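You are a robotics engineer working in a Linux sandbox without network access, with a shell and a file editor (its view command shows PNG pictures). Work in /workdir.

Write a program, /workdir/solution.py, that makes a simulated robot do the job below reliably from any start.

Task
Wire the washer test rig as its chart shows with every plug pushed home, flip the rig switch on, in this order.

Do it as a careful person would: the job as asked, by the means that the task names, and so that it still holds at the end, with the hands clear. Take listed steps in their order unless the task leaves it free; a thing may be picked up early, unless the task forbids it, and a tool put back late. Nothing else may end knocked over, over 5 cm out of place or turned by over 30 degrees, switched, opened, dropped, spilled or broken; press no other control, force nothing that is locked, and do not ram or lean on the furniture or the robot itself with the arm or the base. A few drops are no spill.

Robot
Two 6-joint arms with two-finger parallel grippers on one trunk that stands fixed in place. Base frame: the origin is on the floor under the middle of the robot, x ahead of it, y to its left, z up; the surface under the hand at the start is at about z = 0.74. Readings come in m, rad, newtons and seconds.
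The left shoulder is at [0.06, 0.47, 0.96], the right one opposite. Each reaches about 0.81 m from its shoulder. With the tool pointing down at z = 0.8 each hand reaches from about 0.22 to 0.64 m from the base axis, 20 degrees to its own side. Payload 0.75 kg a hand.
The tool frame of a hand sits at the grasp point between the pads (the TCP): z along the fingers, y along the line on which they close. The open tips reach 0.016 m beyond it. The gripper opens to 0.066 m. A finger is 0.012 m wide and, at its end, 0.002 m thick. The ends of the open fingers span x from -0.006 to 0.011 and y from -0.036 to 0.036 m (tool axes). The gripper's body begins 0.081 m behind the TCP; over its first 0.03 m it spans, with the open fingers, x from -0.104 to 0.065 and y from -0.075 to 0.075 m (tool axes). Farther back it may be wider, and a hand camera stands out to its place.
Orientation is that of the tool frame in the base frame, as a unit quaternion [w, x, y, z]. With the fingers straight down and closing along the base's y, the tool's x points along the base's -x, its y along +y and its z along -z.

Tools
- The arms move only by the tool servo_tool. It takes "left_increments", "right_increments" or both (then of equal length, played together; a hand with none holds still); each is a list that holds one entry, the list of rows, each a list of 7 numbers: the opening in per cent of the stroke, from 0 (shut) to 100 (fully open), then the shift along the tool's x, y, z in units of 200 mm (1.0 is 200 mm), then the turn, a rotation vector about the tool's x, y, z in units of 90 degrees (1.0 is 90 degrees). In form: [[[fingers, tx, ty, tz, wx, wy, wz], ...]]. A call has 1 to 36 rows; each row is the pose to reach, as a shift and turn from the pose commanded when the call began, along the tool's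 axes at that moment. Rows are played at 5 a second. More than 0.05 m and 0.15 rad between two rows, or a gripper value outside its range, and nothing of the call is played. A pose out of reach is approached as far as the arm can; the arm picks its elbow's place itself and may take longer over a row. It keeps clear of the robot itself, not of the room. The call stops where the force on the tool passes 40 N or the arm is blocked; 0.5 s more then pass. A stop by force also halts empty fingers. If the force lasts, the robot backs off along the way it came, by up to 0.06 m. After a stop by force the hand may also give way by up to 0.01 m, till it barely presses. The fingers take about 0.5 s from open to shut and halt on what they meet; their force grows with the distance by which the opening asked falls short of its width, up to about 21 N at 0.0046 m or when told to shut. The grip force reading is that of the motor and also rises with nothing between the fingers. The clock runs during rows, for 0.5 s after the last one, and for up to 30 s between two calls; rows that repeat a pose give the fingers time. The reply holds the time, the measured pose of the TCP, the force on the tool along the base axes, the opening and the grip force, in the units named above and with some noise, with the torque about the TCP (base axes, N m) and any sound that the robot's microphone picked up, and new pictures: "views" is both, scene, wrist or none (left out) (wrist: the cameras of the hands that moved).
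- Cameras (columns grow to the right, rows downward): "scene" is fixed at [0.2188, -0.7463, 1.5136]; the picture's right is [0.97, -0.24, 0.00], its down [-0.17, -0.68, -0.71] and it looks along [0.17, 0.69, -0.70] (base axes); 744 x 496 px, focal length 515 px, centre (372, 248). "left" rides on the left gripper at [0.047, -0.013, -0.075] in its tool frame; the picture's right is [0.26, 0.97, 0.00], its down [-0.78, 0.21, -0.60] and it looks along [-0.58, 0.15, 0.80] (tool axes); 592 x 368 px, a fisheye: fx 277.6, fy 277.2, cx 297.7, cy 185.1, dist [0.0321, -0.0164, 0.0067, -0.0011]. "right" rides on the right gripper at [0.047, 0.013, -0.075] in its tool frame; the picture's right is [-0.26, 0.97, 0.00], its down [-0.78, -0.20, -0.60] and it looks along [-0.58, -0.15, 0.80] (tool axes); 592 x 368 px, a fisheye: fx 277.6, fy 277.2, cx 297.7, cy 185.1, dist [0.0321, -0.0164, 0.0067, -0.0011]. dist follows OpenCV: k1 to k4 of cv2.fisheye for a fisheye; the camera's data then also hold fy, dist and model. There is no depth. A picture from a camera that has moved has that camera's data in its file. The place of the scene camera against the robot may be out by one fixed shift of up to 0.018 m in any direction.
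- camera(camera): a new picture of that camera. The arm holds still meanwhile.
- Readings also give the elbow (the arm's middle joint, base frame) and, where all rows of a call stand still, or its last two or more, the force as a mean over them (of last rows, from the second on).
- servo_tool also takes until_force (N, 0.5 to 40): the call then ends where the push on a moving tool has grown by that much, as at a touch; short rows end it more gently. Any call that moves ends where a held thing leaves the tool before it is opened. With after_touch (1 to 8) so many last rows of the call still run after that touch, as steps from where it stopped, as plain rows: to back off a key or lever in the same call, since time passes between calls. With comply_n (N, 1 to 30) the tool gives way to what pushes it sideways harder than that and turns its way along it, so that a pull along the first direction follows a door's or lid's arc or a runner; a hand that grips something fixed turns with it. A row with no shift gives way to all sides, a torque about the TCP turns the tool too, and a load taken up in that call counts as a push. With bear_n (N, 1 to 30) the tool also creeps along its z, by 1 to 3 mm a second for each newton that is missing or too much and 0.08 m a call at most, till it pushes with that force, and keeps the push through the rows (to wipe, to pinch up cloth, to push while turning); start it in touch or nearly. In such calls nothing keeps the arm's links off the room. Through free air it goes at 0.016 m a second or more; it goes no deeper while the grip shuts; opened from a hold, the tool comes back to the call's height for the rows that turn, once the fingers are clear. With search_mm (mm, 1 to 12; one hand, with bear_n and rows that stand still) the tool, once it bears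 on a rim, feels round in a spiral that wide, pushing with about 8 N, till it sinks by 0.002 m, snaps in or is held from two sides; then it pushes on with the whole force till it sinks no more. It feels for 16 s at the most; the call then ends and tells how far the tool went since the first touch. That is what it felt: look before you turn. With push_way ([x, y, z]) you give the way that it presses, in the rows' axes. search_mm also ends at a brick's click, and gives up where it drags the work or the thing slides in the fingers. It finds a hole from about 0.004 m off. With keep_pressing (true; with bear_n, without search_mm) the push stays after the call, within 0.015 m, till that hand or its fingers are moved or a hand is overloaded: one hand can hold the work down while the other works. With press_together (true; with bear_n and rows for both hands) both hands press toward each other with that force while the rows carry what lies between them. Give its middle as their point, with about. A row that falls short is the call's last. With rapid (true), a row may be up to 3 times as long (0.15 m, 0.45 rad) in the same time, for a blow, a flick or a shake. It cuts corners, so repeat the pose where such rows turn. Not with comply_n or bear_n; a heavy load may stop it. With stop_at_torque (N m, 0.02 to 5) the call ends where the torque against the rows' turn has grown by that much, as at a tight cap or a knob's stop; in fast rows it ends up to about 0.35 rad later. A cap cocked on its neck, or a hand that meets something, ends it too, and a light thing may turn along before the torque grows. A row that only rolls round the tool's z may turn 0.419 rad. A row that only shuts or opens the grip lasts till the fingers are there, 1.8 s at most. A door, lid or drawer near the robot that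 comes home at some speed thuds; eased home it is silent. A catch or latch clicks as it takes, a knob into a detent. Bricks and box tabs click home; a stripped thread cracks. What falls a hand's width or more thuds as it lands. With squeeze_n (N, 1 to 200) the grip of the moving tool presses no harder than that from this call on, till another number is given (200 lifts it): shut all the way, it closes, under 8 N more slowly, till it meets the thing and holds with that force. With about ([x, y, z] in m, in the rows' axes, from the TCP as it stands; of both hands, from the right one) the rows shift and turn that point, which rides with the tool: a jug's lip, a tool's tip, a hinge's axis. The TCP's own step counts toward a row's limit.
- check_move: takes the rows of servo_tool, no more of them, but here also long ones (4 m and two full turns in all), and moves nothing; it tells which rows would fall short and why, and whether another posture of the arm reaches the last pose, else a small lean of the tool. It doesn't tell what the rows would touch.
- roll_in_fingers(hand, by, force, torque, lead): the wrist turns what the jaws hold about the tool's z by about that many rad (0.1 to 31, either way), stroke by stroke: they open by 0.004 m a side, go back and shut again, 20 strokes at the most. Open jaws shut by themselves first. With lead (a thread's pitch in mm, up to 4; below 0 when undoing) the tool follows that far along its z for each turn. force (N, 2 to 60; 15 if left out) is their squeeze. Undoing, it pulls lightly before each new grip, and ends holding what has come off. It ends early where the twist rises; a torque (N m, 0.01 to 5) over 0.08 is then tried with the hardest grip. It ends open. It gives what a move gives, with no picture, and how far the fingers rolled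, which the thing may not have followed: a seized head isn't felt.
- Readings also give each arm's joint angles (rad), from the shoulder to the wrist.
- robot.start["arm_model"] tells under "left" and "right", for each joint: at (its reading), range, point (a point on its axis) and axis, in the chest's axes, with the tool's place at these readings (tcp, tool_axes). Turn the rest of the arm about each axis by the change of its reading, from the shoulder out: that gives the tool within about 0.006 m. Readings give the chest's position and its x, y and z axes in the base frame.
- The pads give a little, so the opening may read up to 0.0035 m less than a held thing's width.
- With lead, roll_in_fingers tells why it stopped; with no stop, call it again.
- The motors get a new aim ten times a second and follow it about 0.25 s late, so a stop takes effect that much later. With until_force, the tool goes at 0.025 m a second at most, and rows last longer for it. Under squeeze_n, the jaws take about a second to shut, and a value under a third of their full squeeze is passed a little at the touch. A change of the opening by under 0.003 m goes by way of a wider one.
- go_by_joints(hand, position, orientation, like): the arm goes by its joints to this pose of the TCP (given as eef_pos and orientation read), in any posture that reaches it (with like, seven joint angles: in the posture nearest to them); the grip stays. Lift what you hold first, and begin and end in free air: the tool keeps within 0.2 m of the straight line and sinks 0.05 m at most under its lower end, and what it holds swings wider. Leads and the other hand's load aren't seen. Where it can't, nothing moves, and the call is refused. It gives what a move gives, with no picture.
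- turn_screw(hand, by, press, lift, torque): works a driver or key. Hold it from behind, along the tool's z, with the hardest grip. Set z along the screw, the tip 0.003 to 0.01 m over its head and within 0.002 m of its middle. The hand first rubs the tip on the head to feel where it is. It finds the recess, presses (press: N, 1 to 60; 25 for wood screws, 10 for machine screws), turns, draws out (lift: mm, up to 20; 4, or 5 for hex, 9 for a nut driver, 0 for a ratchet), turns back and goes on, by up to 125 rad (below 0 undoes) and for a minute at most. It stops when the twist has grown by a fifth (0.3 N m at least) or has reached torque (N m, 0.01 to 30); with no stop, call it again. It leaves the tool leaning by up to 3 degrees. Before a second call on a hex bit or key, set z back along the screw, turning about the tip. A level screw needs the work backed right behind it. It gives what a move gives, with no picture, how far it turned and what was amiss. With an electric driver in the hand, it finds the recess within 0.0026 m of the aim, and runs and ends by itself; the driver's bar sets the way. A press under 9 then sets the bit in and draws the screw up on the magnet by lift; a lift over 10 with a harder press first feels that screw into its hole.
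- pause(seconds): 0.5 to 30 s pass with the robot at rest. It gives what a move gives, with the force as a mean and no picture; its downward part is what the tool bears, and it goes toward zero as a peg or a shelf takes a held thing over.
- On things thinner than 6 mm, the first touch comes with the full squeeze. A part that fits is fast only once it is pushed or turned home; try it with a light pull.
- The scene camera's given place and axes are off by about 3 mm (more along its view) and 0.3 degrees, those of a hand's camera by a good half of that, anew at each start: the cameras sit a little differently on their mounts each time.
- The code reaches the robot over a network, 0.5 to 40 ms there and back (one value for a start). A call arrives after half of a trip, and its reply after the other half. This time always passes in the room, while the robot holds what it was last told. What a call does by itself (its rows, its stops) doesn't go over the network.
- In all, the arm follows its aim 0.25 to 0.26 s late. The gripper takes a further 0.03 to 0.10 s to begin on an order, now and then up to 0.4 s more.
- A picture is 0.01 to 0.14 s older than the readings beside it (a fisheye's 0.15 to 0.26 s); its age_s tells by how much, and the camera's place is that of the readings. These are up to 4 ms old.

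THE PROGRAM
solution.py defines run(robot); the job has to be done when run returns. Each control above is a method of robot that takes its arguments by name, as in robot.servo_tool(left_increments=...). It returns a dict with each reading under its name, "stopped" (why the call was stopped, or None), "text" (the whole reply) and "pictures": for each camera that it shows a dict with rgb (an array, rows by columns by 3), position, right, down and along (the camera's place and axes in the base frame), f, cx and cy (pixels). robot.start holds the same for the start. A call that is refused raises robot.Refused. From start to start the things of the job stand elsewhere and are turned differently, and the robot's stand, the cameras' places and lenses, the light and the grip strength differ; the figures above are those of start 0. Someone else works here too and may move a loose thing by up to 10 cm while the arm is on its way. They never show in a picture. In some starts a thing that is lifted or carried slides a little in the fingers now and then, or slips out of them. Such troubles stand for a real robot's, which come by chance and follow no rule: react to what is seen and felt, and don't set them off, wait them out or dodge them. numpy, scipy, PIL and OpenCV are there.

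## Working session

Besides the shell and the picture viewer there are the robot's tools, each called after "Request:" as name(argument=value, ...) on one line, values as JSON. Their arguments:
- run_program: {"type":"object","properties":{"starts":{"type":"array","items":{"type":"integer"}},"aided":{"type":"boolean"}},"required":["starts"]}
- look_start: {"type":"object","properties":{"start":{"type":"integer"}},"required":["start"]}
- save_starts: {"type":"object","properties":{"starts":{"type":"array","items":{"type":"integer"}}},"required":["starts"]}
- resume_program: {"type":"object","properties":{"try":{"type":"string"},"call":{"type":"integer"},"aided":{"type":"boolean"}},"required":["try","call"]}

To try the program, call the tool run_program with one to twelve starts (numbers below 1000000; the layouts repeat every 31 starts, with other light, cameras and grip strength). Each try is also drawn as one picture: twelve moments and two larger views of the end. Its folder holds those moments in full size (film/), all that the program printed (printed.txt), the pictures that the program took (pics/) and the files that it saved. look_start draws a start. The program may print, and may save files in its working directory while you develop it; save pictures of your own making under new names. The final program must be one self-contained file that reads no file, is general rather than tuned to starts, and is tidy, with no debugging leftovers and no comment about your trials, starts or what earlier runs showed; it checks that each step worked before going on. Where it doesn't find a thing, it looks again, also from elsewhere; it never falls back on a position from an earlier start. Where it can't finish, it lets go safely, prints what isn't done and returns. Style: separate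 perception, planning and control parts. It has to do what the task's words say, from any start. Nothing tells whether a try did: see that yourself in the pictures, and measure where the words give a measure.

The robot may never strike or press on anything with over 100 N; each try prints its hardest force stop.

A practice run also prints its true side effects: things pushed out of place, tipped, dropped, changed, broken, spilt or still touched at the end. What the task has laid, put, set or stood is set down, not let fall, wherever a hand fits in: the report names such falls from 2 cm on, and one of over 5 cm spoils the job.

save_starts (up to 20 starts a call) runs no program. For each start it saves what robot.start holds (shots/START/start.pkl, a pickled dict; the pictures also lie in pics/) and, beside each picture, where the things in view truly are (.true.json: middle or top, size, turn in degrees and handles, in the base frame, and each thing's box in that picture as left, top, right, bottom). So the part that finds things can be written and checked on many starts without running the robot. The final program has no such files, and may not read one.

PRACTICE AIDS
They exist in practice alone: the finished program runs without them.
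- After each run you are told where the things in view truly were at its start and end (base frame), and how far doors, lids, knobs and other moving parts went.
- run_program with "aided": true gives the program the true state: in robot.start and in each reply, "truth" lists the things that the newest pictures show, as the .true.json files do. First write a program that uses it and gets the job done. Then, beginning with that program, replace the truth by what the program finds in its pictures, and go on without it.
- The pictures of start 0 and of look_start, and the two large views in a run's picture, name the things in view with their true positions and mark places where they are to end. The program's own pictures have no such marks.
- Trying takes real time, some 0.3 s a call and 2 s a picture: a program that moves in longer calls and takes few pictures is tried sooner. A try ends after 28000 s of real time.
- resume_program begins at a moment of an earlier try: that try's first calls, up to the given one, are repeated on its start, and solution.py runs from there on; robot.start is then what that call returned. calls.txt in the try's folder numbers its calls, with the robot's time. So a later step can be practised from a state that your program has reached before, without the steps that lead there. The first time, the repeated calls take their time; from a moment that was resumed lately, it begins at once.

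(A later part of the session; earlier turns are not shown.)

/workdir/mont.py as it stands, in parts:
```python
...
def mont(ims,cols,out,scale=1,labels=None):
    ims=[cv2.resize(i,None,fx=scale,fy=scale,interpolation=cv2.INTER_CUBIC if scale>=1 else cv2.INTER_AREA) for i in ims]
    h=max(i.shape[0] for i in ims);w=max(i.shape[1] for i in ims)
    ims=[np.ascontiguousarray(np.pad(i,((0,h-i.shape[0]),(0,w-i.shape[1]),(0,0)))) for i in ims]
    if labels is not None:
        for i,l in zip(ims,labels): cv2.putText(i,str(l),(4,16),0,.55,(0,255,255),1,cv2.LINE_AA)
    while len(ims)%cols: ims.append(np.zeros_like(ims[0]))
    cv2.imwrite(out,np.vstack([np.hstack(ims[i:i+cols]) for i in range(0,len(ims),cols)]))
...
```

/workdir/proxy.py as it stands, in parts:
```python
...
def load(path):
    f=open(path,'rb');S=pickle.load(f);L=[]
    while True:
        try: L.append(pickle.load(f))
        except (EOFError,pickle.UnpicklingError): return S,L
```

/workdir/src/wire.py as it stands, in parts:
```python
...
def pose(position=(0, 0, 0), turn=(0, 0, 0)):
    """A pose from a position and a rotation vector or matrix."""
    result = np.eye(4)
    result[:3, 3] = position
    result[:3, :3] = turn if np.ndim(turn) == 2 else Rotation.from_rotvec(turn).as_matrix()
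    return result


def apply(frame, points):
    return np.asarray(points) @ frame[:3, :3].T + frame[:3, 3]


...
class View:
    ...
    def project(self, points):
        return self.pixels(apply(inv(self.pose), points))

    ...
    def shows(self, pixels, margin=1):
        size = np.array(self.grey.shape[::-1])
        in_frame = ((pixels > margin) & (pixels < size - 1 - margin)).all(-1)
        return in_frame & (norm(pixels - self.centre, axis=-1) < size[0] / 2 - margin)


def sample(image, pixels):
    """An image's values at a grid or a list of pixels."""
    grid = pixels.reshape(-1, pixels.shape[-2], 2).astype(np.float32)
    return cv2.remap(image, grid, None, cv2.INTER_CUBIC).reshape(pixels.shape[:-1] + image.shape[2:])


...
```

```bash
cd /workdir; cat solution.py; cat proxy.py dbg.py mont.py build.sh; head -c 1500 src/p1_font.py; tail -n 30 src/p1_font.py | cut -c1-200
```

```text
import sys,os,pickle; sys.path[:0]=['/workdir','/workdir/src']
from wire import *
from proxy import Proxy
import dbg
from mont import mont
def tail(o): return o['text'].split('chest axes')[1][55:].replace('\n',' ')[:330]
def run(robot):
    robot=Proxy(robot);B=Bench(robot);L,R=B.arms['left'],B.arms['right'];ims=[]
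    R.move(inv(B.calibration.rig)@hand_pose([.33,-.35,1.0],10))
    L.move(inv(B.calibration.rig)@hand_pose([.36,.2,.96],35),grip=0,views='wrist');B.look(L)
    L.move(hand_pose([-.15,.02,.14],40),views='wrist');B.look(L)
    def show(tag,goal,point=(0,0,0)): print(robot.n,tag,'miss',(apply(L.tool,point)-apply(goal,point))*1000,np.degrees(twist(L.tool@inv(goal))[3:]),'F',L.force,'op',L.opening,L.reply['stopped'],tail(L.reply))
    for colour,ya,y,tilt,mode in (('RED',.33,.195,12,[(a,0) for a in (-1,1,-2,2,-3,3)]+[(0,a) for a in (-1,1,-2,2,-3,3)]),('RED',.15,.066,30,[(a,0) for a in (-1.5,1.5,-2.5,2.5)]+[(0,a) for a in (-1.5,1.5,-2.5,2.5)])):
        L.move(hand_pose([-.13,ya,.2],10),grip=FULL_OPENING,views='wrist');v=B.look(L)
        p=min([p for p in lying_plugs(v,colour)],key=lambda p:abs(p.at[1]-ya))
        t=np.radians(tilt);G=hand_pose([-.001+.007*np.tan(t),0,-.008+.002+.005*np.sin(t)],tilt)@pose(-FINGERTIP)
        def flat(p): return pose([*p.at[:2],.008],[0,0,np.radians(heading(p.pose))])
        goal=pose([0,0,.04])@flat(p)@G;L.move(goal,grip=.04,views='wrist');show('hover',goal);v=B.look(L)
        p=min(lying_plugs(v,colour),key=lambda q:norm(q.at-p.at));print(p.at*1000,p.fit);ims.append(dbg.crop(v,p.pose,300))
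        goal=pose([0,0,.008])@flat(p)@G;L.move(goal,speed=.06);show('low',goal)
        goal=flat(p)@G
        L.move(goal,speed=.05,hold=1);L.settle(goal,FINGERTIP,.0012,3)
        L.set_grip(0,5,views='wrist');show('shut',goal);v=B.look(L)
        h=held_plug(v,colour,v.tool@inv(G));print(' held',h.fit,h.at*1000,twist(G@inv(v.tool)@h.pose)*1000);ims.append(dbg.crop(v,h.pose,300));G=inv(h.pose)@v.tool
        home=pose([-PLUG_HALF[0],y,SOCKET_Z]);front=pose([-.012-.012,0,0])@home
        L.move(pose([-.005,0,.05])@L.tool,pose([-.015,0,.012])@front@G,front@G,speed=.1,views='wrist');show('front',front@G);v=B.look(L)
        h=held_plug(v,colour,v.tool@inv(G));print(' held',v.n,h.fit,h.at*1000,twist(G@inv(v.tool)@h.pose)*1000,'tool',twist(inv(L.tool)@v.tool)*1000);ims.append(dbg.crop(v,h.pose,300));G=inv(h.pose)@v.tool
        tip=apply(inv(G),NOSE_TIP)
        def nose(): return (apply(L.tool,tip)-[0,y,SOCKET_Z])*1000
        for dy,dz in mode:
            off=pose([0,dy/1000,dz/1000]);L.move(pose([-.012-.007,0,0])@off@home@G,speed=.05,hold=1)
            for k in range(3):
                L.move(pose([-.012-.003+.001*k,0,0])@off@home@G,speed=.05,hold=1)
            line=f'try {dy} {dz}: {nose()}'
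            for d in (.001,.003):
                L.move(pose([-.012+d,0,0])@off@home@G,speed=.02,hold=1,free=False);line+=f' {nose()} F{L.force[0]:.0f}'
            print(line)
        L.move(pose([-.012-.007,0,0])@home@G,speed=.05,hold=2,views='wrist')
        v=B.look(L);h=held_plug(v,colour,v.tool@inv(G));print(' held',v.n,h.fit,h.at*1000,twist(G@inv(v.tool)@h.pose)*1000,'tool',twist(inv(L.tool)@v.tool)*1000);ims.append(dbg.crop(v,h.pose,300));G=inv(h.pose)@v.tool;tip=apply(inv(G),NOSE_TIP)
        for d in (-.016,-.014,-.012,-.010,-.008,-.006): L.move(pose([d,0,0])@home@G,speed=.02,hold=1,free=False);print(' in',nose(),L.force)
        for k in range(14):
            aim=L.joints+L.lead;T=L.chain.tool(aim);aim2=L.chain.solve(pose([.002,0,0])@T,aim)
            o=L.play([(aim+aim2)/2,aim2,aim2,aim2],0);print(' push',nose(),L.force,o['stopped'],[x for x in o['text'].split('\n') if not x.startswith(('left','right','t:','chest'))])
            if L.force[0]<-30: break
        v=B.look(L);h=held_plug(v,colour,v.tool@inv(G));print(' held',v.n,h.fit,h.at*1000,twist(G@inv(v.tool)@h.pose)*1000,'tool',twist(inv(L.tool)@v.tool)*1000);ims.append(dbg.crop(v,h.pose,300))
        L.lead_=L.lead;L.play([L.joints]*3,0);print(' relax',nose(),L.force)
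        L.set_grip(.032,4);show('open',home@G,tip)
        L.move(L.tool@pose([0,0,-.04]),speed=.06,views='wrist');v=B.look(L)
        h=fit_plug(v,colour,colour_strength(v,colour),home,np.array([.01,.001,.001,.03,.03,.03]));print(' in',h.fit,twist(inv(home)@h.pose)*1000);ims.append(dbg.crop(v,h.pose,300))
        mont(ims,6,'crops.png')
        L.move(pose([-.04,0,.05])@L.tool)
import pickle,sys,time,traceback
class Proxy:
    """logs every call and reply to log.pkl (a stream of pickles)"""
    def __init__(s,robot):
        s._r=robot;s.start=robot.start;s.Refused=robot.Refused;s._f=open('log.pkl','wb');pickle.dump(robot.start,s._f);s.n=0
    def __getattr__(s,name):
        def call(**kw):
            try: o=getattr(s._r,name)(**kw)
            except s._r.Refused as e: pickle.dump((name,kw,str(e)),s._f);s._f.flush();raise
            pickle.dump((name,kw,o),s._f);s._f.flush();s.n+=1;return o
        return call
def load(path):
    f=open(path,'rb');S=pickle.load(f);L=[]
    while True:
        try: L.append(pickle.load(f))
        except (EOFError,pickle.UnpicklingError): return S,L
import sys;sys.path.insert(0,'/workdir/src')
import wire as W,numpy as np,cv2
np.set_printoptions(suppress=True,linewidth=200,precision=2)
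def nose_box():
    return np.array([[x,y,z] for x in (.014,.026) for y in (-.006,.006) for z in (-.004,.004)])
def crop(v,P,size=220,span=.034,extra=()):
    u=v.project(P[:3,3]);r=span/np.linalg.norm(P[:3,3]-v.pose[:3,3])*v.focal[0];s=size/2/r
    A=np.array([[-s,0,size/2+s*u[0]],[0,-s,size/2+s*u[1]]])
    im=cv2.warpAffine(np.clip(255*(v.rgb[...,::-1]/255.)**.7,0,255).astype(np.uint8),A,(size,size),flags=cv2.INTER_CUBIC)
    f=lambda X:(v.project(X)@A[:,:2].T+A[:,2]).round().astype(int)
    for a in f(W.apply(P,W.plug_outline(W.apply(W.inv(P),v.pose[:3,3]))[0])): cv2.circle(im,tuple(a),0,(255,255,255),-1)
    for a in f(W.apply(P,nose_box())): cv2.circle(im,tuple(a),1,(255,0,255),-1)
    for X in extra:
        for a in f(X): cv2.circle(im,tuple(a),1,(0,255,255),-1)
    return im
import cv2,numpy as np,sys,glob
def mont(ims,cols,out,scale=1,labels=None):
    ims=[cv2.resize(i,None,fx=scale,fy=scale,interpolation=cv2.INTER_CUBIC if scale>=1 else cv2.INTER_AREA) for i in ims]
    h=max(i.shape[0] for i in ims);w=max(i.shape[1] for i in ims)
    ims=[np.ascontiguousarray(np.pad(i,((0,h-i.shape[0]),(0,w-i.shape[1]),(0,0)))) for i in ims]
    if labels is not None:
        for i,l in zip(ims,labels): cv2.putText(i,str(l),(4,16),0,.55,(0,255,255),1,cv2.LINE_AA)
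    while len(ims)%cols: ims.append(np.zeros_like(ims[0]))
    cv2.imwrite(out,np.vstack([np.hstack(ims[i:i+cols]) for i in range(0,len(ims),cols)]))
if __name__=='__main__':
    run,cols,scale=sys.argv[1],int(sys.argv[2]),float(sys.argv[3])
    run=glob.glob(f'runs/{int(run):03d}_*')[0]
    ims=[];lab=[]
    for n in sys.argv[4:]:
        for f in sorted(glob.glob(f'{run}/pics/{int(n):03d}_*.png')):
            im=cv2.imread(f)
            if 'scene' not in f: im=im[::-1,::-1]
            ims.append(im);lab.append(f.split('/')[-1])
    mont(ims,cols,'v/m.png',scale,lab)
cd /workdir; cat src/p[0-9]*_*.py > src/wire.py; python3 -c "import ast;ast.parse(open('src/wire.py').read())"
# ======================================================================================
# Perception: lettering
# ======================================================================================
# Bold sans capitals as pen strokes, 100 units high: (advance, stroke, ...).  A stroke lists
# points (x, y) and arcs (cx, cy, rx, ry, from degrees, to degrees).
STEM = [(20.2, -5), (20.2, 105)]
GLYPHS = {
    " ": (40.4,),
    "A": (105, [(11.2, -8), (53.5, 108)], [(93.6, -8), (51.3, 108)], [(28, 33.4), (77, 33.4)]),
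    "B": (105, STEM, [(20, 91.9), (58, 72, 23.1, 19.9, 90, -90), (20, 52)],
          [(20, 52), (62, 30, 25.9, 21.9, 90, -90), (20, 8.1)]),
    "C": (105, [(55.6, 50, 39.1, 43.3, 30, 326)]),
    "D": (105, STEM, [(20, 91.9), (49, 50, 39.4, 41.9, 90, -90), (20, 8.1)]),
    "E": (97, STEM, [(20, 91.9), (88.4, 91.9)], [(20, 50.6), (84, 50.6)], [(20, 8.1), (91.3, 8.1)]),
    "F": (88.8, STEM, [(20, 91.9), (83.5, 91.9)], [(20, 44.8), (81.8, 44.8)]),
    "G": (113, [(56.5, 50, 40, 43.3, 30, 322)], [(93.8, 15), (93.8, 53)], [(60, 45), (103, 45)]),
    "H": (105, STEM, [(84.7, -5), (84.7, 105)], [(20, 51.5), (85, 51.5)]),
    "I": (40.4, STEM),
    "K": (105, STEM, [(24, 40), (93, 108)], [(47, 58), (97, -8)]),
    "L": (88.8, STEM, [(20, 8.1), (84.3, 8.1)]),
    "M": (121, [(19, -5), (19, 105)], [(102, -5), (102, 105)], [(25, 108), (63, -5)], [(96, 108), (58, -5)]),
    "N": (105, [(19, -5), (19, 105)], [(86, -5), (86, 105)], [(20, 106), (85, -6)]),
    "O": (113, [(56.5    "T": (88.8, [(44.4, -5), (44.4, 95)], [(1.6, 91.9), (87.2, 91.9)]),
    "U": (105, [(19.2, 105), (52.4, 38, 33.2, 31.3, 180, 360), (85.6, 105)]),
    "V": (97, [(9, 108), (51, -8)], [(88, 108), (46, -8)]),
    "W": (137, [(9, 108), (39, -8)], [(71, 108), (37, -8)], [(66, 108), (100, -8)], [(128, 108), (98, -8)]),
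    "Y": (97, [(8, 108), (50, 42)], [(89, 108), (47, 42)], [(48.5, 48), (48.5, -5)]),
}
KERNING = {"AT": -10.8, "VA": -10.8, "LV": -10.8}
PEN = (21.0, 16.2)


def lettering(text, height):
    """Ink (0..1) of a line of capitals `height` pixels high, as wide as its advance."""
    tall = 2 * PEN[0] / PEN[1]
    steps = [GLYPHS[c][0] + KERNING.get(text[i:i + 2], 0) for i, c in enumerate(text)]
    sheet = Image.new("L", (round(2 * sum(steps)), round(100 * tall)))
    pen = ImageDraw.Draw(sheet)
    for letter, left in zip(text, np.cumsum([0] + steps)):
        for stroke in GLYPHS[letter][1:]:
            path = []
            for item in stroke:
                if len(item) == 2:
                    path.append(item)
                else:
                    turn = np.radians(np.linspace(item[4], item[5], 30))
                    path += zip(item[0] + item[2] * np.cos(turn), item[1] + item[3] * np.sin(turn))
            pen.line([(2 * (left + x), tall * (100 - y)) for x, y in path], 255, round(2 * PEN[0]), "curve")
    size = (round(sum(steps) * height / 100), round(height))
    return cv2.resize(np.asarray(sheet, np.float32) / 255, size, interpolation=cv2.INTER_AREA)
```

View /workdir/start0/pics/000_scene.png

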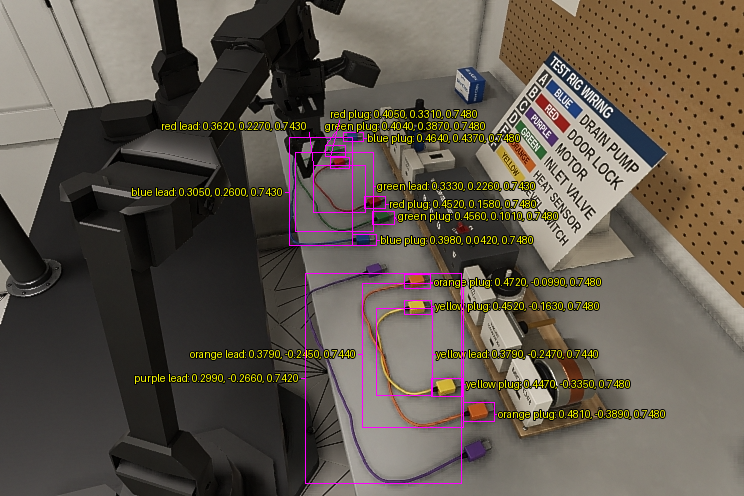

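```bash
cd /workdir; cat shots/0/pics/*scene*.true.json | head -c 3500; ls runs/008_start2 runs/008_start2/pics; cat runs/008_start2/printed.txt | tail -n 30 | cut -c1-250; python3 -c "
import pickle
S=pickle.load(open('shots/0/start.pkl','rb'));print(S['arm_model']['left']['range']);print(S['arm_model']['right']['range']);print(S['arm_model']['left']); print(S.keys())"; cat t1.py; cat ml6.py
```

```text
{"time_s": 0.0, "things": [{"name": "blue lead", "centre": [0.305, 0.26, 0.743], "corners": [[0.255, 0.076, 0.742], [0.374, 0.046, 0.748], [0.441, 0.44, 0.748], [0.314, 0.448, 0.742]], "top_z": 0.748, "box": [289, 137, 352, 245]}, {"name": "blue plug", "centre": [0.398, 0.042, 0.748], "size": [0.02, 0.016, 0.051], "yaw": -100.0, "tilt": 90, "foot_top_z": [0.74, 0.756], "box": [352, 234, 376, 245]}, {"name": "blue plug", "centre": [0.464, 0.437, 0.748], "size": [0.02, 0.016, 0.051], "yaw": -100.0, "tilt": 90, "foot_top_z": [0.74, 0.756], "box": [343, 132, 363, 141]}, {"name": "green lead", "centre": [0.333, 0.226, 0.743], "corners": [[0.301, 0.357, 0.742], [0.345, 0.096, 0.742], [0.433, 0.097, 0.748], [0.381, 0.382, 0.748]], "top_z": 0.748, "box": [295, 152, 373, 231]}, {"name": "green plug", "centre": [0.456, 0.101, 0.748], "size": [0.02, 0.016, 0.051], "yaw": -80.0, "tilt": 90, "foot_top_z": [0.74, 0.756], "box": [372, 211, 394, 224]}, {"name": "green plug", "centre": [0.404, 0.387, 0.748], "size": [0.02, 0.016, 0.051], "yaw": -80.0, "tilt": 90, "foot_top_z": [0.74, 0.756], "box": [325, 145, 345, 156]}, {"name": "red lead", "centre": [0.362, 0.227, 0.743], "corners": [[0.339, 0.301, 0.742], [0.379, 0.151, 0.742], [0.429, 0.151, 0.748], [0.383, 0.325, 0.748]], "top_z": 0.748, "box": [313, 165, 365, 212]}, {"name": "red plug", "centre": [0.452, 0.158, 0.748], "size": [0.02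, 0.016, 0.051], "yaw": -75.0, "tilt": 90, "foot_top_z": [0.74, 0.756], "box": [364, 196, 385, 208]}, {"name": "red plug", "centre": [0.405, 0.331, 0.748], "size": [0.02, 0.016, 0.051], "yaw": -75.0, "tilt": 90, "foot_top_z": [0.74, 0.756], "box": [330, 157, 349, 168]}, {"name": "yellow lead", "centre": [0.379, -0.247, 0.744], "corners": [[0.375, -0.322, 0.745], [0.423, -0.335, 0.748], [0.428, -0.161, 0.748], [0.379, -0.17, 0.742]], "top_z": 0.748, "box": [376, 308, 432, 395]}, {"name": "yellow plug", "centre": [0.452, -0.163, 0.748], "size": [0.02, 0.016, 0.051], "yaw": -94.0, "tilt": 90, "foot_top_z": [0.74, 0.756], "box": [404, 300, 431, 314]}, {"name": "yellow plug", "centre": [0.447, -0.335, 0.748], "size": [0.02, 0.016, 0.051], "yaw": -90.0, "tilt": 90, "foot_top_z": [0.74, 0.756], "box": [431, 378, 462, 396]}, {"name": "orange lead", "centre": [0.379, -0.245, 0.744], "corners": [[0.365, -0.111, 0.742], [0.374, -0.379, 0.742], [0.457, -0.388, 0.748], [0.448, -0.1, 0.748]], "top_z": 0.748, "box": [362, 283, 463, 427]}, {"name": "orange plug", "centre": [0.472, -0.099, 0.748], "size": [0.02, 0.016, 0.051], "yaw": -88.0, "tilt": 90, "foot_top_z": [0.74, 0.756], "box": [404, 274, 430, 288]}, {"name": "orange plug", "centre": [0.481, -0.389, 0.748], "size": [0.02, 0.016, 0.051], "yaw": -91.0, "tilt": 90, "foot_top_z": [0.74, 0.756], "box": [463, 402, 494, 421]}, {"name": "purple lead", "centre": [0.299, -0.266, 0.742], "corners": [[0.257, -0.077, 0.742], [0.304, -0.452, 0.742], [0.429, -0.451, 0.748], [0.375, -0.054, 0.748]], "top_z": 0.748, "box": [305, 273, 461, 483]}]}runs/008_start2:
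calls.txt
crops.png
film
film.png
log.pkl
pics
printed.txt
solution.py

runs/008_start2/pics:
000_left.json
000_left.png
000_right.json
000_right.png
000_scene.json
000_scene.png
002_left.json
002_left.png
004_left.json
004_left.png
005_left.json
005_left.png
007_left.json
007_left.png
013_left.json
013_left.png
014_left.json
014_left.png
100_left.json
100_left.png
119_left.json
119_left.png
122_left.json
122_left.png
125_left.json
125_left.png
126_left.json
126_left.png
133_left.json
133_left.png
134_left.json
134_left.png
189_left.json
189_left.png
212_left.json
212_left.png
216_left.json
216_left.png
try 2.5 0: [-1.31  2.08 -0.51] [-0.02  0.54  0.26] F-5 [ 1.16  0.25 -0.75] F-9
try 0 -1.5: [-0.83 -0.33 -1.88] [ 0.9  -0.6  -0.79] F-7 [ 2.51 -0.28 -0.98] F-10
try 0 1.5: [-1.26 -0.11  1.26] [ 0.53  0.21 -0.04] F-7 [ 1.96 -0.03  0.05] F-10
try 0 -2.5: [ 0.31  0.12 -1.75] [-0.47 -0.87 -3.42] F-0 [-0.53 -1.53 -3.5 ] F-13
try 0 2.5: [-0.74 -0.02  1.92] [-0.26  0.15  1.93] F-7 [0.56 0.03 0.67] F-8
 held 8 0.76 [-33.32  65.96  44.71] [ 0.1   0.2  -0.59 -8.69 25.64  9.87] tool [-0.22 -0.26  0.07  0.92  0.56 -0.2 ]
 in [-3.8  -0.18  0.42] [ 7.1 -7.9 -5.1]
 in [-2.21  0.61  0.58] [-6.4  6.2  2.6]
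 in [0.32 0.01 0.73] [-6.7  7.1  2.6]
 in [ 1.62 -0.34 -0.03] [-10.6   8.1   3.6]
 in [ 2.71 -0.3  -0.1 ] [-12.1   9.7   3.8]
 in [ 5.28 -0.11 -0.05] [-10.4   9.9   4.6]
 push [ 5.89 -0.22  0.14] [-12.5  11.1   5. ] None []
 push [ 6.55 -0.31 -0.19] [-15.2  12.1   4.9] None []
 push [ 7.27 -0.3   0.02] [-17.4  14.1   5.7] None []
 push [ 8.16 -0.27 -0.24] [-20.3  14.1   8. ] None []
 push [10.17 -0.47 -0.  ] [-17.2  10.7   8.3] None []
 push [12.38 -0.34 -0.29] [-22.5  16.4  10. ] None ['heard: snap']
 push [12.28 -0.3  -0.4 ] [-24.1  16.6   9.2] None []
 push [12.48 -0.37 -0.69] [-29.1  19.4  12.8] None []
 push [12.16 -0.49 -0.79] [-2.6  3.1  3.5] stopped in row 3 (left hand): the force on the tool passed its limit at 40 N (the readings are from after the stop); the commanded pose is now the measured one ['stops so far: 1, the hardest at 40 N', 'stopp
 push [12.14 -0.48 -0.73] [-7.5  5.   3.1] None ['stops so far: 1, the hardest at 40 N']
 push [12.16 -0.52 -0.8 ] [-12.6  10.2   5.2] None ['stops so far: 1, the hardest at 40 N']
 push [12.03 -0.46 -0.72] [-16.7  12.8   2.1] None ['stops so far: 1, the hardest at 40 N']
 push [12.44 -0.37 -1.01] [-22.6  16.2   5.9] None ['stops so far: 1, the hardest at 40 N']
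 push [12.44 -0.29 -1.03] [-26.5  18.3   7.4] None ['stops so far: 1, the hardest at 40 N']
 held 6 0.8 [-14.03  64.91  46.53] [ -0.31  -0.23   0.2   -6.79 -18.99   9.49] tool [-0.04 -0.19 -0.42  0.55  0.59 -0.06]
 relax [12.33 -0.55 -1.17] [-5.5  1.8  4.4]
185 open miss [ 0.61 -0.5  -0.95] [1.1  2.37 0.5 ] F [ 0.  -0.3  1.4] op 0.0315 None tops so far: 1, the hardest at 40 N
 in 0.9868421052631579 [ 0.15 -0.74  0.33 -1.99  9.59  2.94]
[[-3.05433, 3.05433], [-1.81514, 1.22173], [0.0, 0.0], [0.03491, 3.10669], [-3.05433, 3.05433], [-1.8326, 2.19911], [-3.05433, 3.05433]]
[[-3.05433, 3.05433], [-1.81514, 1.22173], [0.0, 0.0], [0.03491, 3.10669], [-3.05433, 3.05433], [-1.8326, 2.19911], [-3.05433, 3.05433]]
{'at': [1.04615, 0.24033, 0.0, 1.10357, -0.00035, 1.80834, 1.04441], 'range': [[-3.05433, 3.05433], [-1.81514, 1.22173], [0.0, 0.0], [0.03491, 3.10669], [-3.05433, 3.05433], [-1.8326, 2.19911], [-3.05433, 3.05433]], 'point': [[0.06, 0.47, -0.048], [0.06, 0.47, 0.0], [0.06, 0.47, 0.0], [0.1247, 0.3581, 0.2772], [0.2223, 0.1895, 0.3222], [0.2711, 0.1051, 0.3447], [0.2706, 0.1061, 0.24]], 'axis': [[0.0, 0.0, -1.0], [0.8655, 0.5008, 0.0], [0.0, 0.0, 0.0], [0.8655, 0.5008, 0.0], [-0.488, 0.8434, -0.2249], [0.8655, 0.5009, 0.0003], [0.005, -0.0094, 0.9999]], 'slides': [False, False, False, False, False, False, False], 'tcp': [0.2702, 0.107, 0.145], 'tool_axes': [[-1.0, 0.0009, 0.0043], [0.001, 1.0, 0.0094], [-0.0042, 0.0094, -0.9999]]}
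dict_keys(['stopped', 'text', 't', 'left_eef_pos', 'left_orientation', 'left_force', 'left_ft_torque', 'left_opening', 'left_grip_force', 'left_joint angles', 'left_elbow', 'right_eef_pos', 'right_orientation', 'right_force', 'right_ft_torque', 'right_opening', 'right_grip_force', 'right_joint angles', 'right_elbow', 'chest position', 'chest axes', 'pictures', 'arm_model'])
import sys;sys.path.insert(0,'src')
from wire import *
import pickle,time,json,glob
from mont import mont
np.set_printoptions(suppress=True,linewidth=200,precision=2)
for st in map(int,sys.argv[1:]):
    S,L=pickle.load(open(f'runs/006_start{st}/log.pkl','rb'))
    ch={h:Chain(S,h) for h in ('left','right')};cal=Calibration(ch);marks=plain_marks();names={};seen=set();white={};allp=[]
    for k,(h,p,R,o) in enumerate(L):
        if h not in o['pictures']: continue
        v=View(o['pictures'][h]);q=np.array(o[h+'_joint angles'])[ch[h].used];t=time.time()
        if h not in seen: m=search_rig(v,marks);seen.add(h);T0=v.pose
        else: T0,C=cal.expect(h,q,v);m=locate_camera(v,T0,C,marks)
        if len(m.points): cal.add(h,q,v,m)
        for y in PLATE_SOCKETS:
            if y not in names and (n:=read_label(v,y)): names[y]=n;marks+=label_marks(n,y);print('  read',y,n)
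        t1=time.time();w=bench_white(v);v.white=white[h]=white.get(h) if w is None else w
        P=[p for c in HUES for p in lying_plugs(v,c)];allp+=P
        print(k,h[0],len(m.points),twist(inv(T0)@v.pose)*1000,'%.2f %.2f'%(t1-t,time.time()-t1),' '.join('%s%.2f'%(p.colour[0],p.fit) for p in P))
    print(cal.values*1000)
    for c in HUES:
        P=sorted([p for p in allp if p.colour==c],key=lambda p:p.at[1])
        print(c,' '.join('(%.0f %.0f %.0f|%.0f%s)'%(*(p.at*1000),heading(p.pose),'S'*int(abs(p.pose[2,2])<.5)) for p in P))
import sys,pickle,glob,cv2,numpy as np
from mont import mont
S,L=pickle.load(open(f'runs/006_start{sys.argv[1]}/log.pkl','rb'))
ks=[int(k) for k in sys.argv[4:]]
mont([L[k][3]['pictures'][L[k][0]]['rgb'][::-1,::-1,::-1] for k in ks],int(sys.argv[2]),'v/m.png',float(sys.argv[3]),ks)
```

```bash
cd /workdir; python3 - <<'E'
import sys;sys.path.insert(0,'src')
from wire import *
import pickle
from mont import mont
V=pickle.load(open('views6.pkl','rb'))
print([(s,k) for s,k,v in V if s==2])
ims=[v.rgb[::-1,::-1,::-1] for s,k,v in V if k in (3,26)]
mont(ims,2,'v/m.png',1.3,[f'{s} {k}' for s,k,v in V if k in (3,26)])
E
cat runs/006_start2/solution.py
```

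```text
[(2, 2), (2, 3), (2, 4), (2, 5), (2, 6), (2, 7), (2, 8), (2, 9), (2, 10), (2, 11), (2, 12), (2, 13), (2, 14), (2, 15), (2, 16), (2, 17), (2, 18), (2, 19), (2, 20), (2, 21), (2, 22), (2, 23), (2, 24), (2, 25), (2, 26), (2, 27), (2, 28), (2, 29), (2, 30), (2, 31), (2, 32), (2, 33), (2, 34), (2, 35), (2, 36), (2, 37), (2, 38), (2, 39), (2, 40), (2, 41), (2, 42), (2, 43), (2, 44), (2, 45), (2, 46), (2, 47)]
import sys,os; sys.path.insert(0,'/workdir')
from exp_base import *
def run(robot):
    S=robot.start;i=int(os.getcwd().split('start')[-1])
    rg=pickle.load(open('/workdir/rigs0.pkl','rb'));x0,y0=(rg[i,'left'][0]+rg[i,'right'][0])[:2]/2
    L,R=Arm(robot,'left'),Arm(robot,'right')
    for A in (L,R):
        m=S['arm_model'][A.h];A.p=np.array(m['tcp'])+S['chest position'];A.R=Ro.from_matrix(np.array(m['tool_axes']).T).as_matrix()
    R.go([0.33,-0.35,1.0],tool(10),views='none');L.go([0.33,0.35,1.0],tool(10),views='none')
    for A,s in ((L,1),(R,-1)):
        A.go([0.36,s*0.2,0.96],tool(35),0,hold=3)
        A.go([0.42,y0+s*.02,0.99],tool(45),100,hold=3)
        for x,y,z,t,yaw,g in [(.38,.02,.88,40,0,0),(.36,.1,.85,30,-15,30),(.36,0,.80,40,15,30),(.42,.03,.80,40,-10,30),(x0-.06,.06,.81,40,0,30),(x0-.05,.12,.81,30,0,30),(x0-.07,.12,.86,25,0,30),(.40,.15,.80,20,20,60),(.34,.15,.84,20,0,60)]:
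            A.go([x,s*y,z],tool(t,yaw),g,hold=3)
        for y in (.195,.295,.395):
            A.go([x0-.07,y0+s*y,.87],tool(15),0,hold=3)
            A.go([x0-.045,y0+s*y,.81],tool(12),30,hold=3)
        for x,y,z,t,yaw,g in [(.40,.42,.88,8,-15,0),(.42,.36,.81,8,15,60),(.35,.3,.9,10,0,0),(.38,.25,.81,10,-20,60),(.38,.25,.92,20,0,0)]:
            A.go([x,y0+s*y,z],tool(t,yaw),g,hold=3)
        A.go([0.33,s*0.35,1.0],tool(10),hold=3)
    pickle.dump((S,LOG),open('log.pkl','wb'))
```

View /workdir/v/m.png

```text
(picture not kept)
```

```bash
cd /workdir; cat > ch1.py <<'E'
import sys;sys.path.insert(0,'src')
from wire import *
import pickle
from mont import mont
from scipy.optimize import minimize
np.set_printoptions(suppress=True,linewidth=200,precision=3)
V=pickle.load(open('views6.pkl','rb'))
def plane(p): return pose([p[0],0,.2],Rotation.from_euler('ZY',[p[1],p[2]],degrees=True).as_matrix())
def rect(v,P,cell=.002,W=.25,H=.16):
    y,z=np.meshgrid(np.arange(W,-W,-cell),np.arange(H,-H,-cell))
    px=v.project(apply(P,np.stack([0*y,y,z],-1)))
    return sample(v.rgb,px),v.shows(px)
ims=[]
for st in (2,5,14,22):
    a,b=[v for s,k,v in V if s==st and k in (3,26)]
    def cost(p):
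        (A,ma),(B,mb)=rect(a,plane(p),.003,.17,.1),rect(b,plane(p),.003,.17,.1)
        A=cv2.cvtColor(A,cv2.COLOR_RGB2GRAY).astype(np.float32);B=cv2.cvtColor(B,cv2.COLOR_RGB2GRAY).astype(np.float32)
        m=ma&mb&(cv2.GaussianBlur(A,(0,0),2)>60)&(cv2.GaussianBlur(B,(0,0),2)>60)
        A=A-cv2.GaussianBlur(A,(0,0),3);B=B-cv2.GaussianBlur(B,(0,0),3)
        return -(A*B*m).sum()/np.sqrt((A*A*m).sum()*(B*B*m).sum()+1)
    g=min(((cost([x,yw,l]),[x,yw,l]) for x in np.arange(.12,.32,.008) for yw in (-8,0,8) for l in (10,18,26)))
    r=minimize(lambda q:cost([q[0]/1000,q[1],q[2]]),np.array(g[1])*[1000,1,1],method='Nelder-Mead',options=dict(initial_simplex=np.array(g[1])*[1000,1,1]+np.r_[np.zeros((1,3)),np.eye(3)*4]))
    print(st,r.fun,r.x)
    for v in (a,b): ims.append(rect(v,plane(r.x/[1000,1,1]),.0007)[0][...,::-1])
mont(ims,2,'v/m.png')
E
python3 ch1.py
```

```text
2 -0.8906028270721436 [284.475   1.716  26.025]
5 -0.8600834012031555 [312.29   -0.708  26.433]
14 -0.8743196725845337 [234.588  -9.603  20.798]
22 -0.8334245085716248 [281.066  10.014  25.   ]
```

View /workdir/v/m.png

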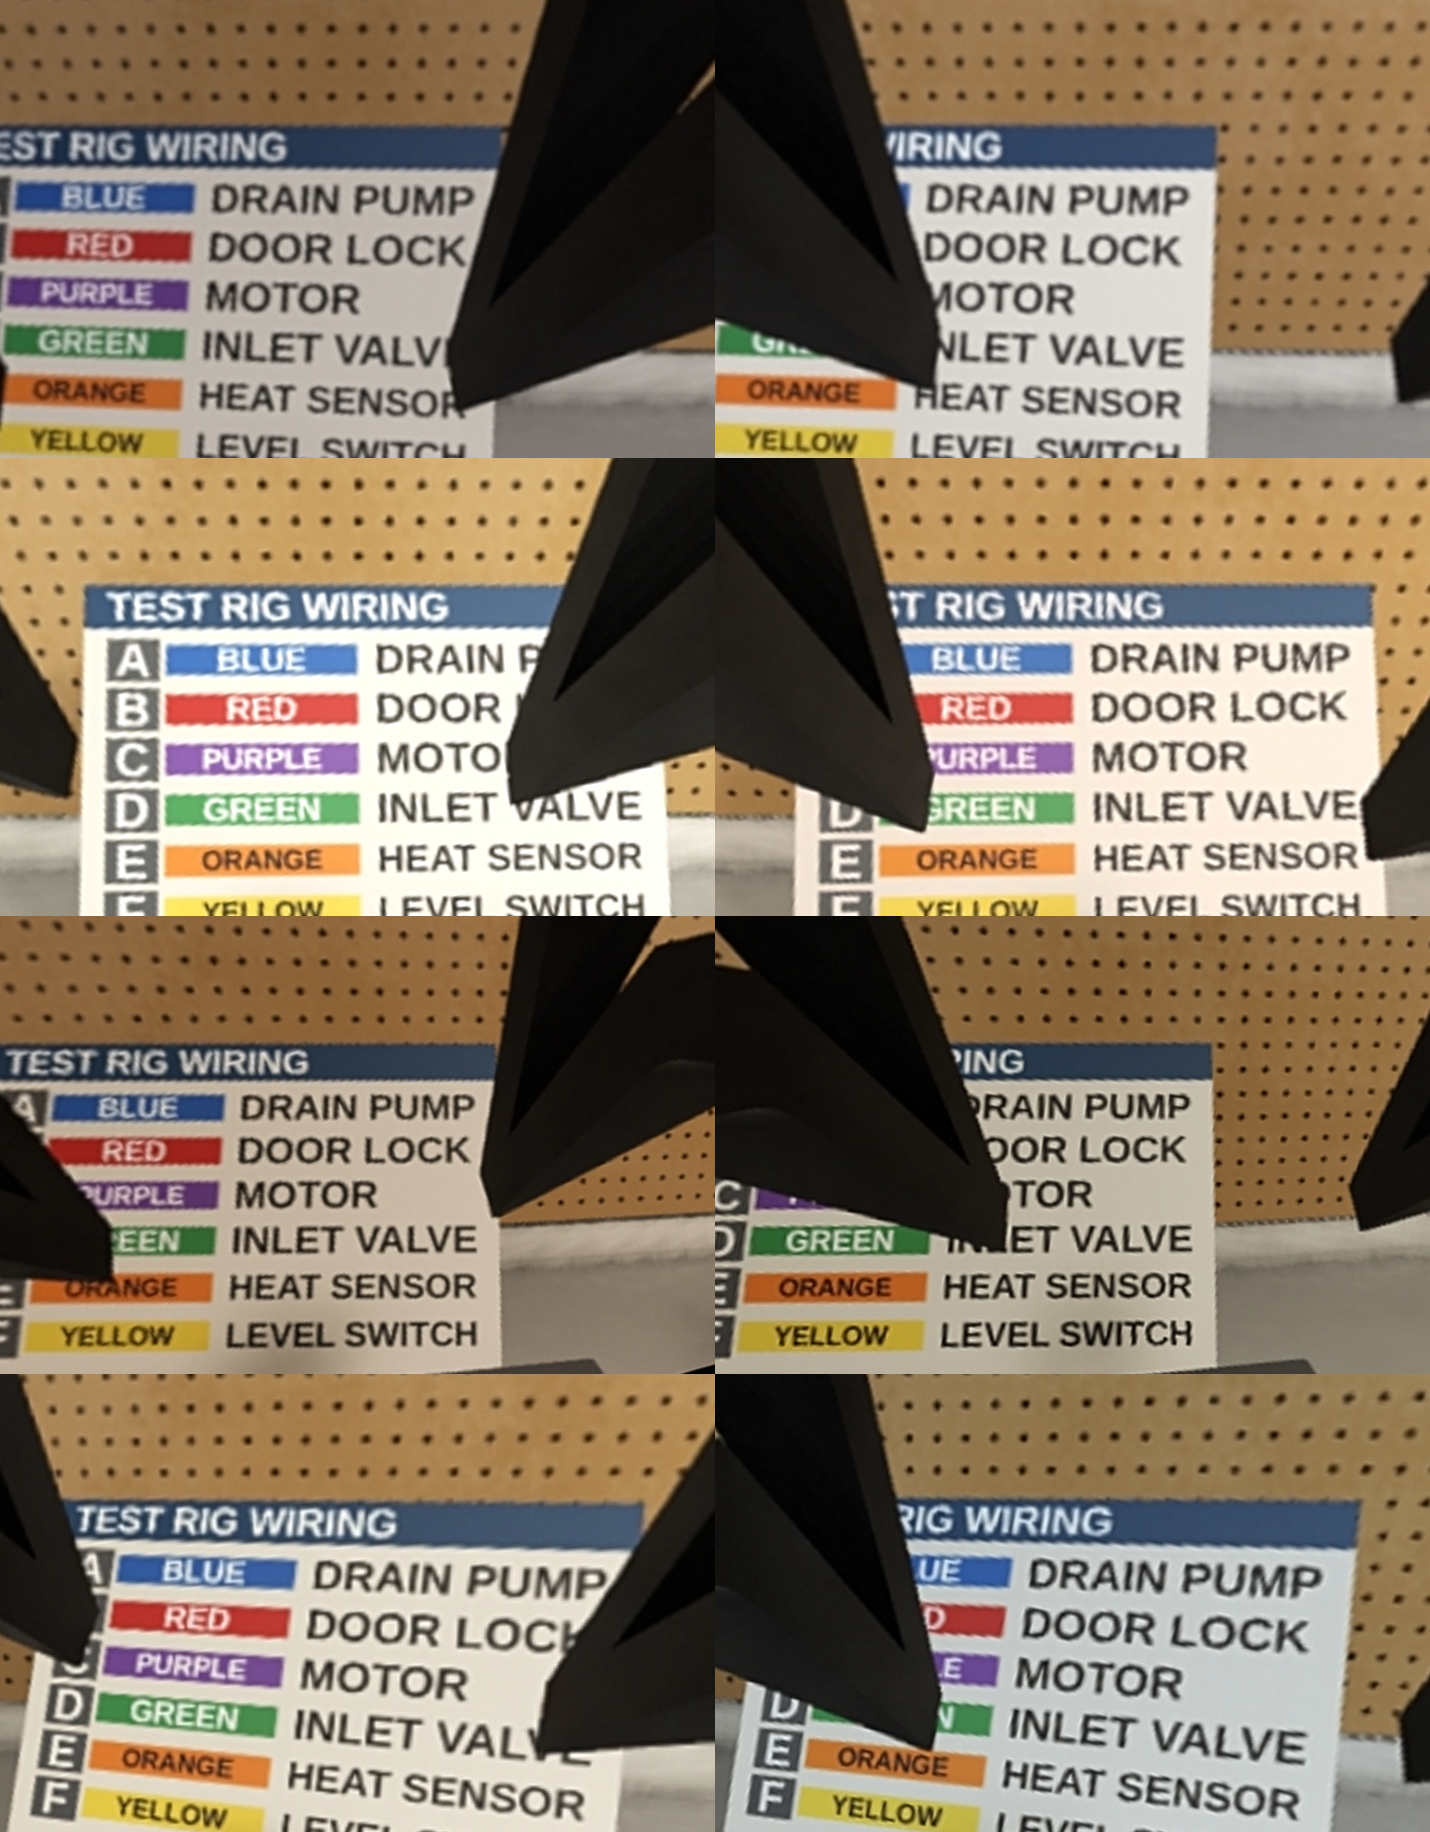

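```bash
cd /workdir; python3 - <<'E'
import pickle,cv2,numpy as np
from mont import mont
ims=[]
for i in range(31):
    S=pickle.load(open(f'shots/{i}/start.pkl','rb'));p=S['pictures']['scene']
    ims.append(p['rgb'][0:330,400:744,::-1])
    if i<3: print({k:v for k,v in p.items() if k!='rgb'})
mont(ims[:16],4,'v/m.png',1.1,range(16))
mont(ims[16:],4,'v/m2.png',1.1,range(16,31))
E
```

```text
{'position': array([ 0.2188, -0.7463,  1.5136]), 'right': array([ 0.9698, -0.2437,  0.    ]), 'down': array([-0.1712, -0.6815, -0.7115]), 'along': array([ 0.1734,  0.6901, -0.7026]), 'f': 515.3, 'cx': 372.0, 'cy': 248.0, 'age_s': 0.061}
{'position': array([0.4005, 0.6945, 1.6102]), 'right': array([-1.    , -0.0082,  0.    ]), 'down': array([-0.0064,  0.7845, -0.6201]), 'along': array([ 0.0051, -0.6201, -0.7845]), 'f': 476.2, 'cx': 372.0, 'cy': 248.0, 'age_s': 0.094}
{'position': array([ 0.193 , -0.7137,  1.4385]), 'right': array([ 0.9637, -0.2669,  0.    ]), 'down': array([-0.1697, -0.6128, -0.7718]), 'along': array([ 0.206 ,  0.7438, -0.6359]), 'f': 501.6, 'cx': 372.0, 'cy': 248.0, 'age_s': 0.049}
```

View /workdir/v/m.png

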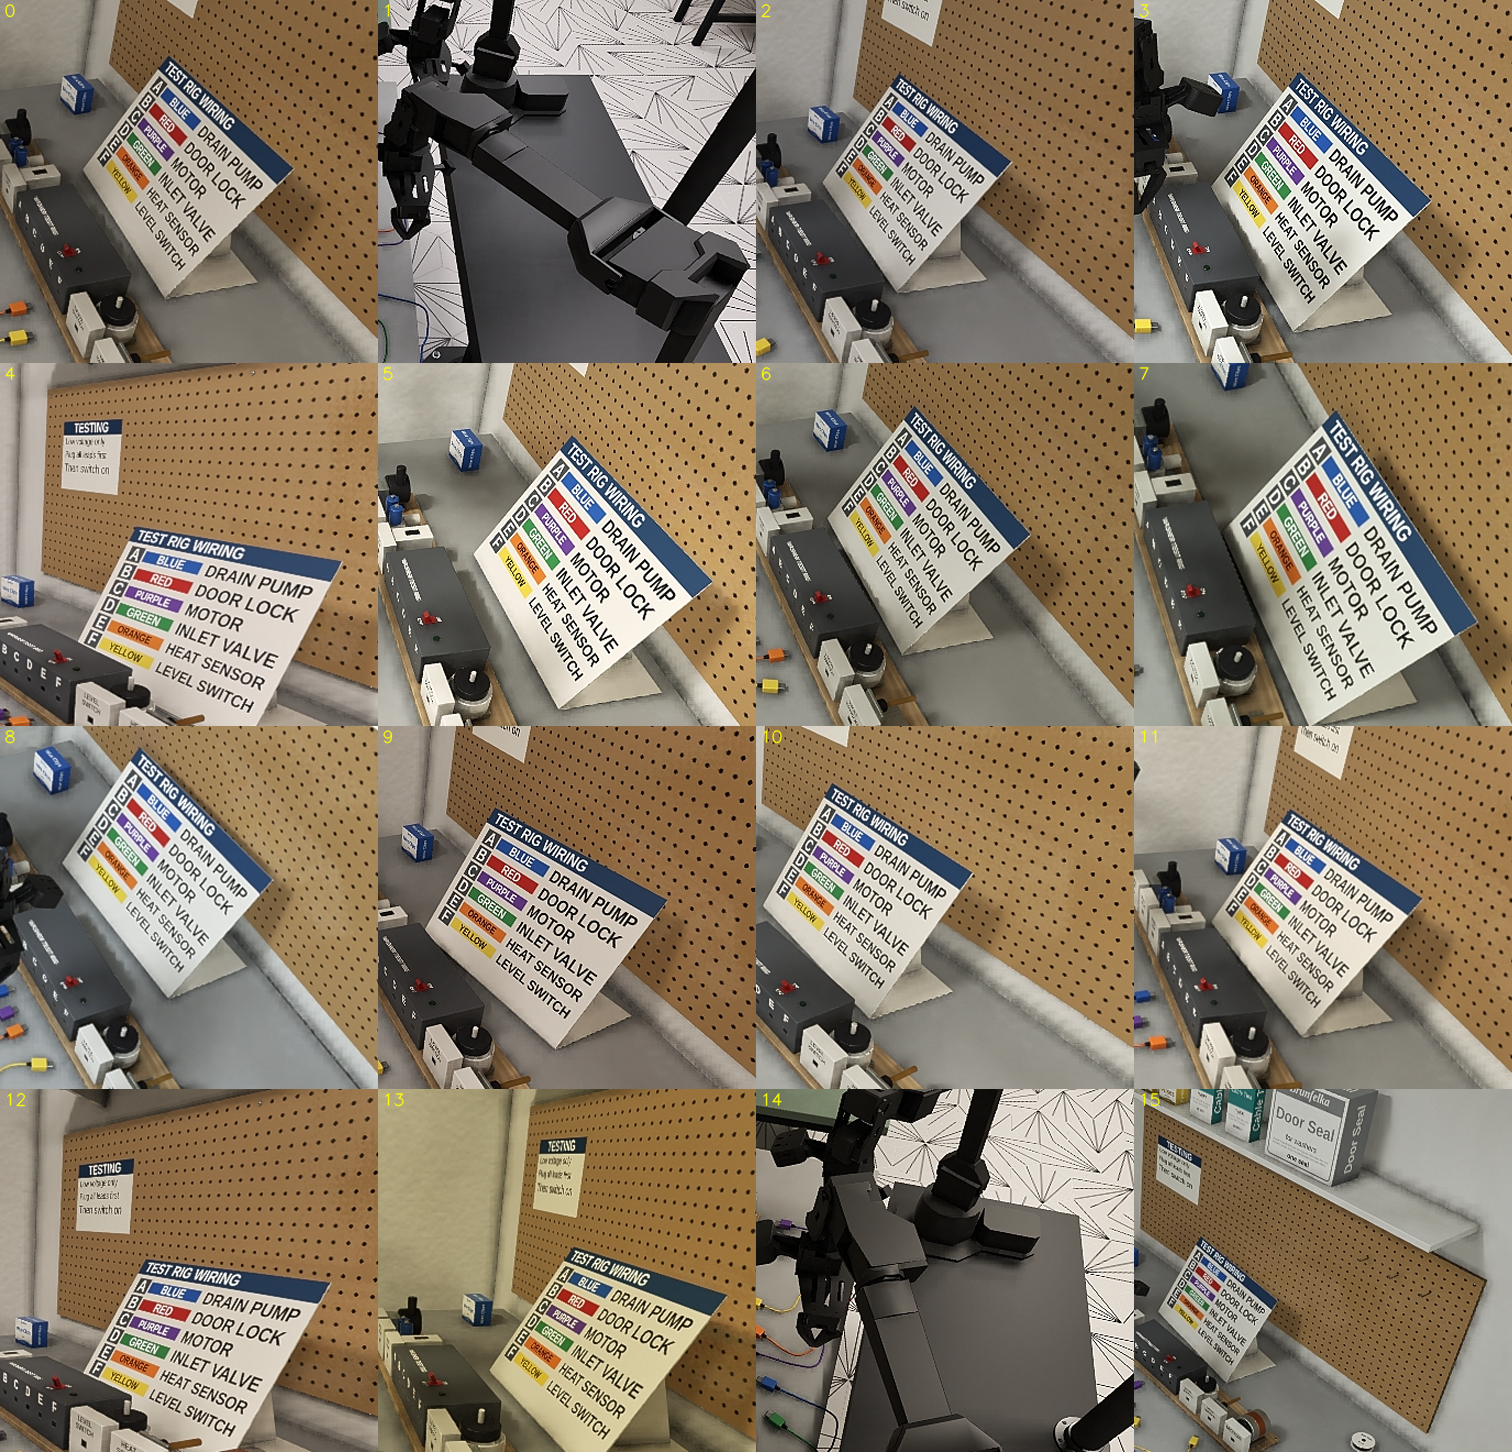

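```bash
cd /workdir; cat > ch2.py <<'E'
import sys;sys.path.insert(0,'src')
from wire import *
import pickle
from mont import mont
from scipy.optimize import least_squares
np.set_printoptions(suppress=True,linewidth=200,precision=3)
ims=[]
for st,C in ((5,[(576.4,67.3),(702.7,197.3),(565.5,312.7),(487.3,171.8)]),(0,[(550.5,52.5),(666,152),(550.5,269),(477,158)])):
    p=pickle.load(open(f'shots/{st}/start.pkl','rb'))['pictures']['scene']
    R=np.array([p['right'],p['down'],p['along']])
    def proj(X):
        c=(X-p['position'])@R.T;return c[...,:2]/c[...,2:]*p['f']+[p['cx'],p['cy']]
    def P(q): return pose([q[0],q[1],.74],Rotation.from_euler('ZY',q[2:4],degrees=True).as_matrix())
    def res(q): return (proj(apply(P(q),[[0,q[4]/2,q[5]],[0,-q[4]/2,q[5]],[0,-q[4]/2,0],[0,q[4]/2,0]]))-C).ravel()
    r=least_squares(res,[.7,0,0,20,.4,.3]);print(r.x,r.fun);q=r.x
    y,z=np.meshgrid(np.arange(q[4]/2+.01,-q[4]/2-.01,-.0005),np.arange(q[5]+.01,-.01,-.0005))
    ims.append(sample(p['rgb'],proj(apply(P(q),np.stack([0*y,y,z],-1))))[...,::-1])
mont(ims,2,'v/m.png')
E
python3 ch2.py
```

```text
[ 0.725  0.037  1.375 30.087  0.421  0.298] [-0.328 -0.659  0.299  0.703 -0.235 -0.851  0.212  0.757]
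[ 0.752  0.067 -0.228 28.971  0.41   0.301] [ 1.216  0.139 -1.003 -0.329  1.049  0.644 -1.212 -0.483]
```

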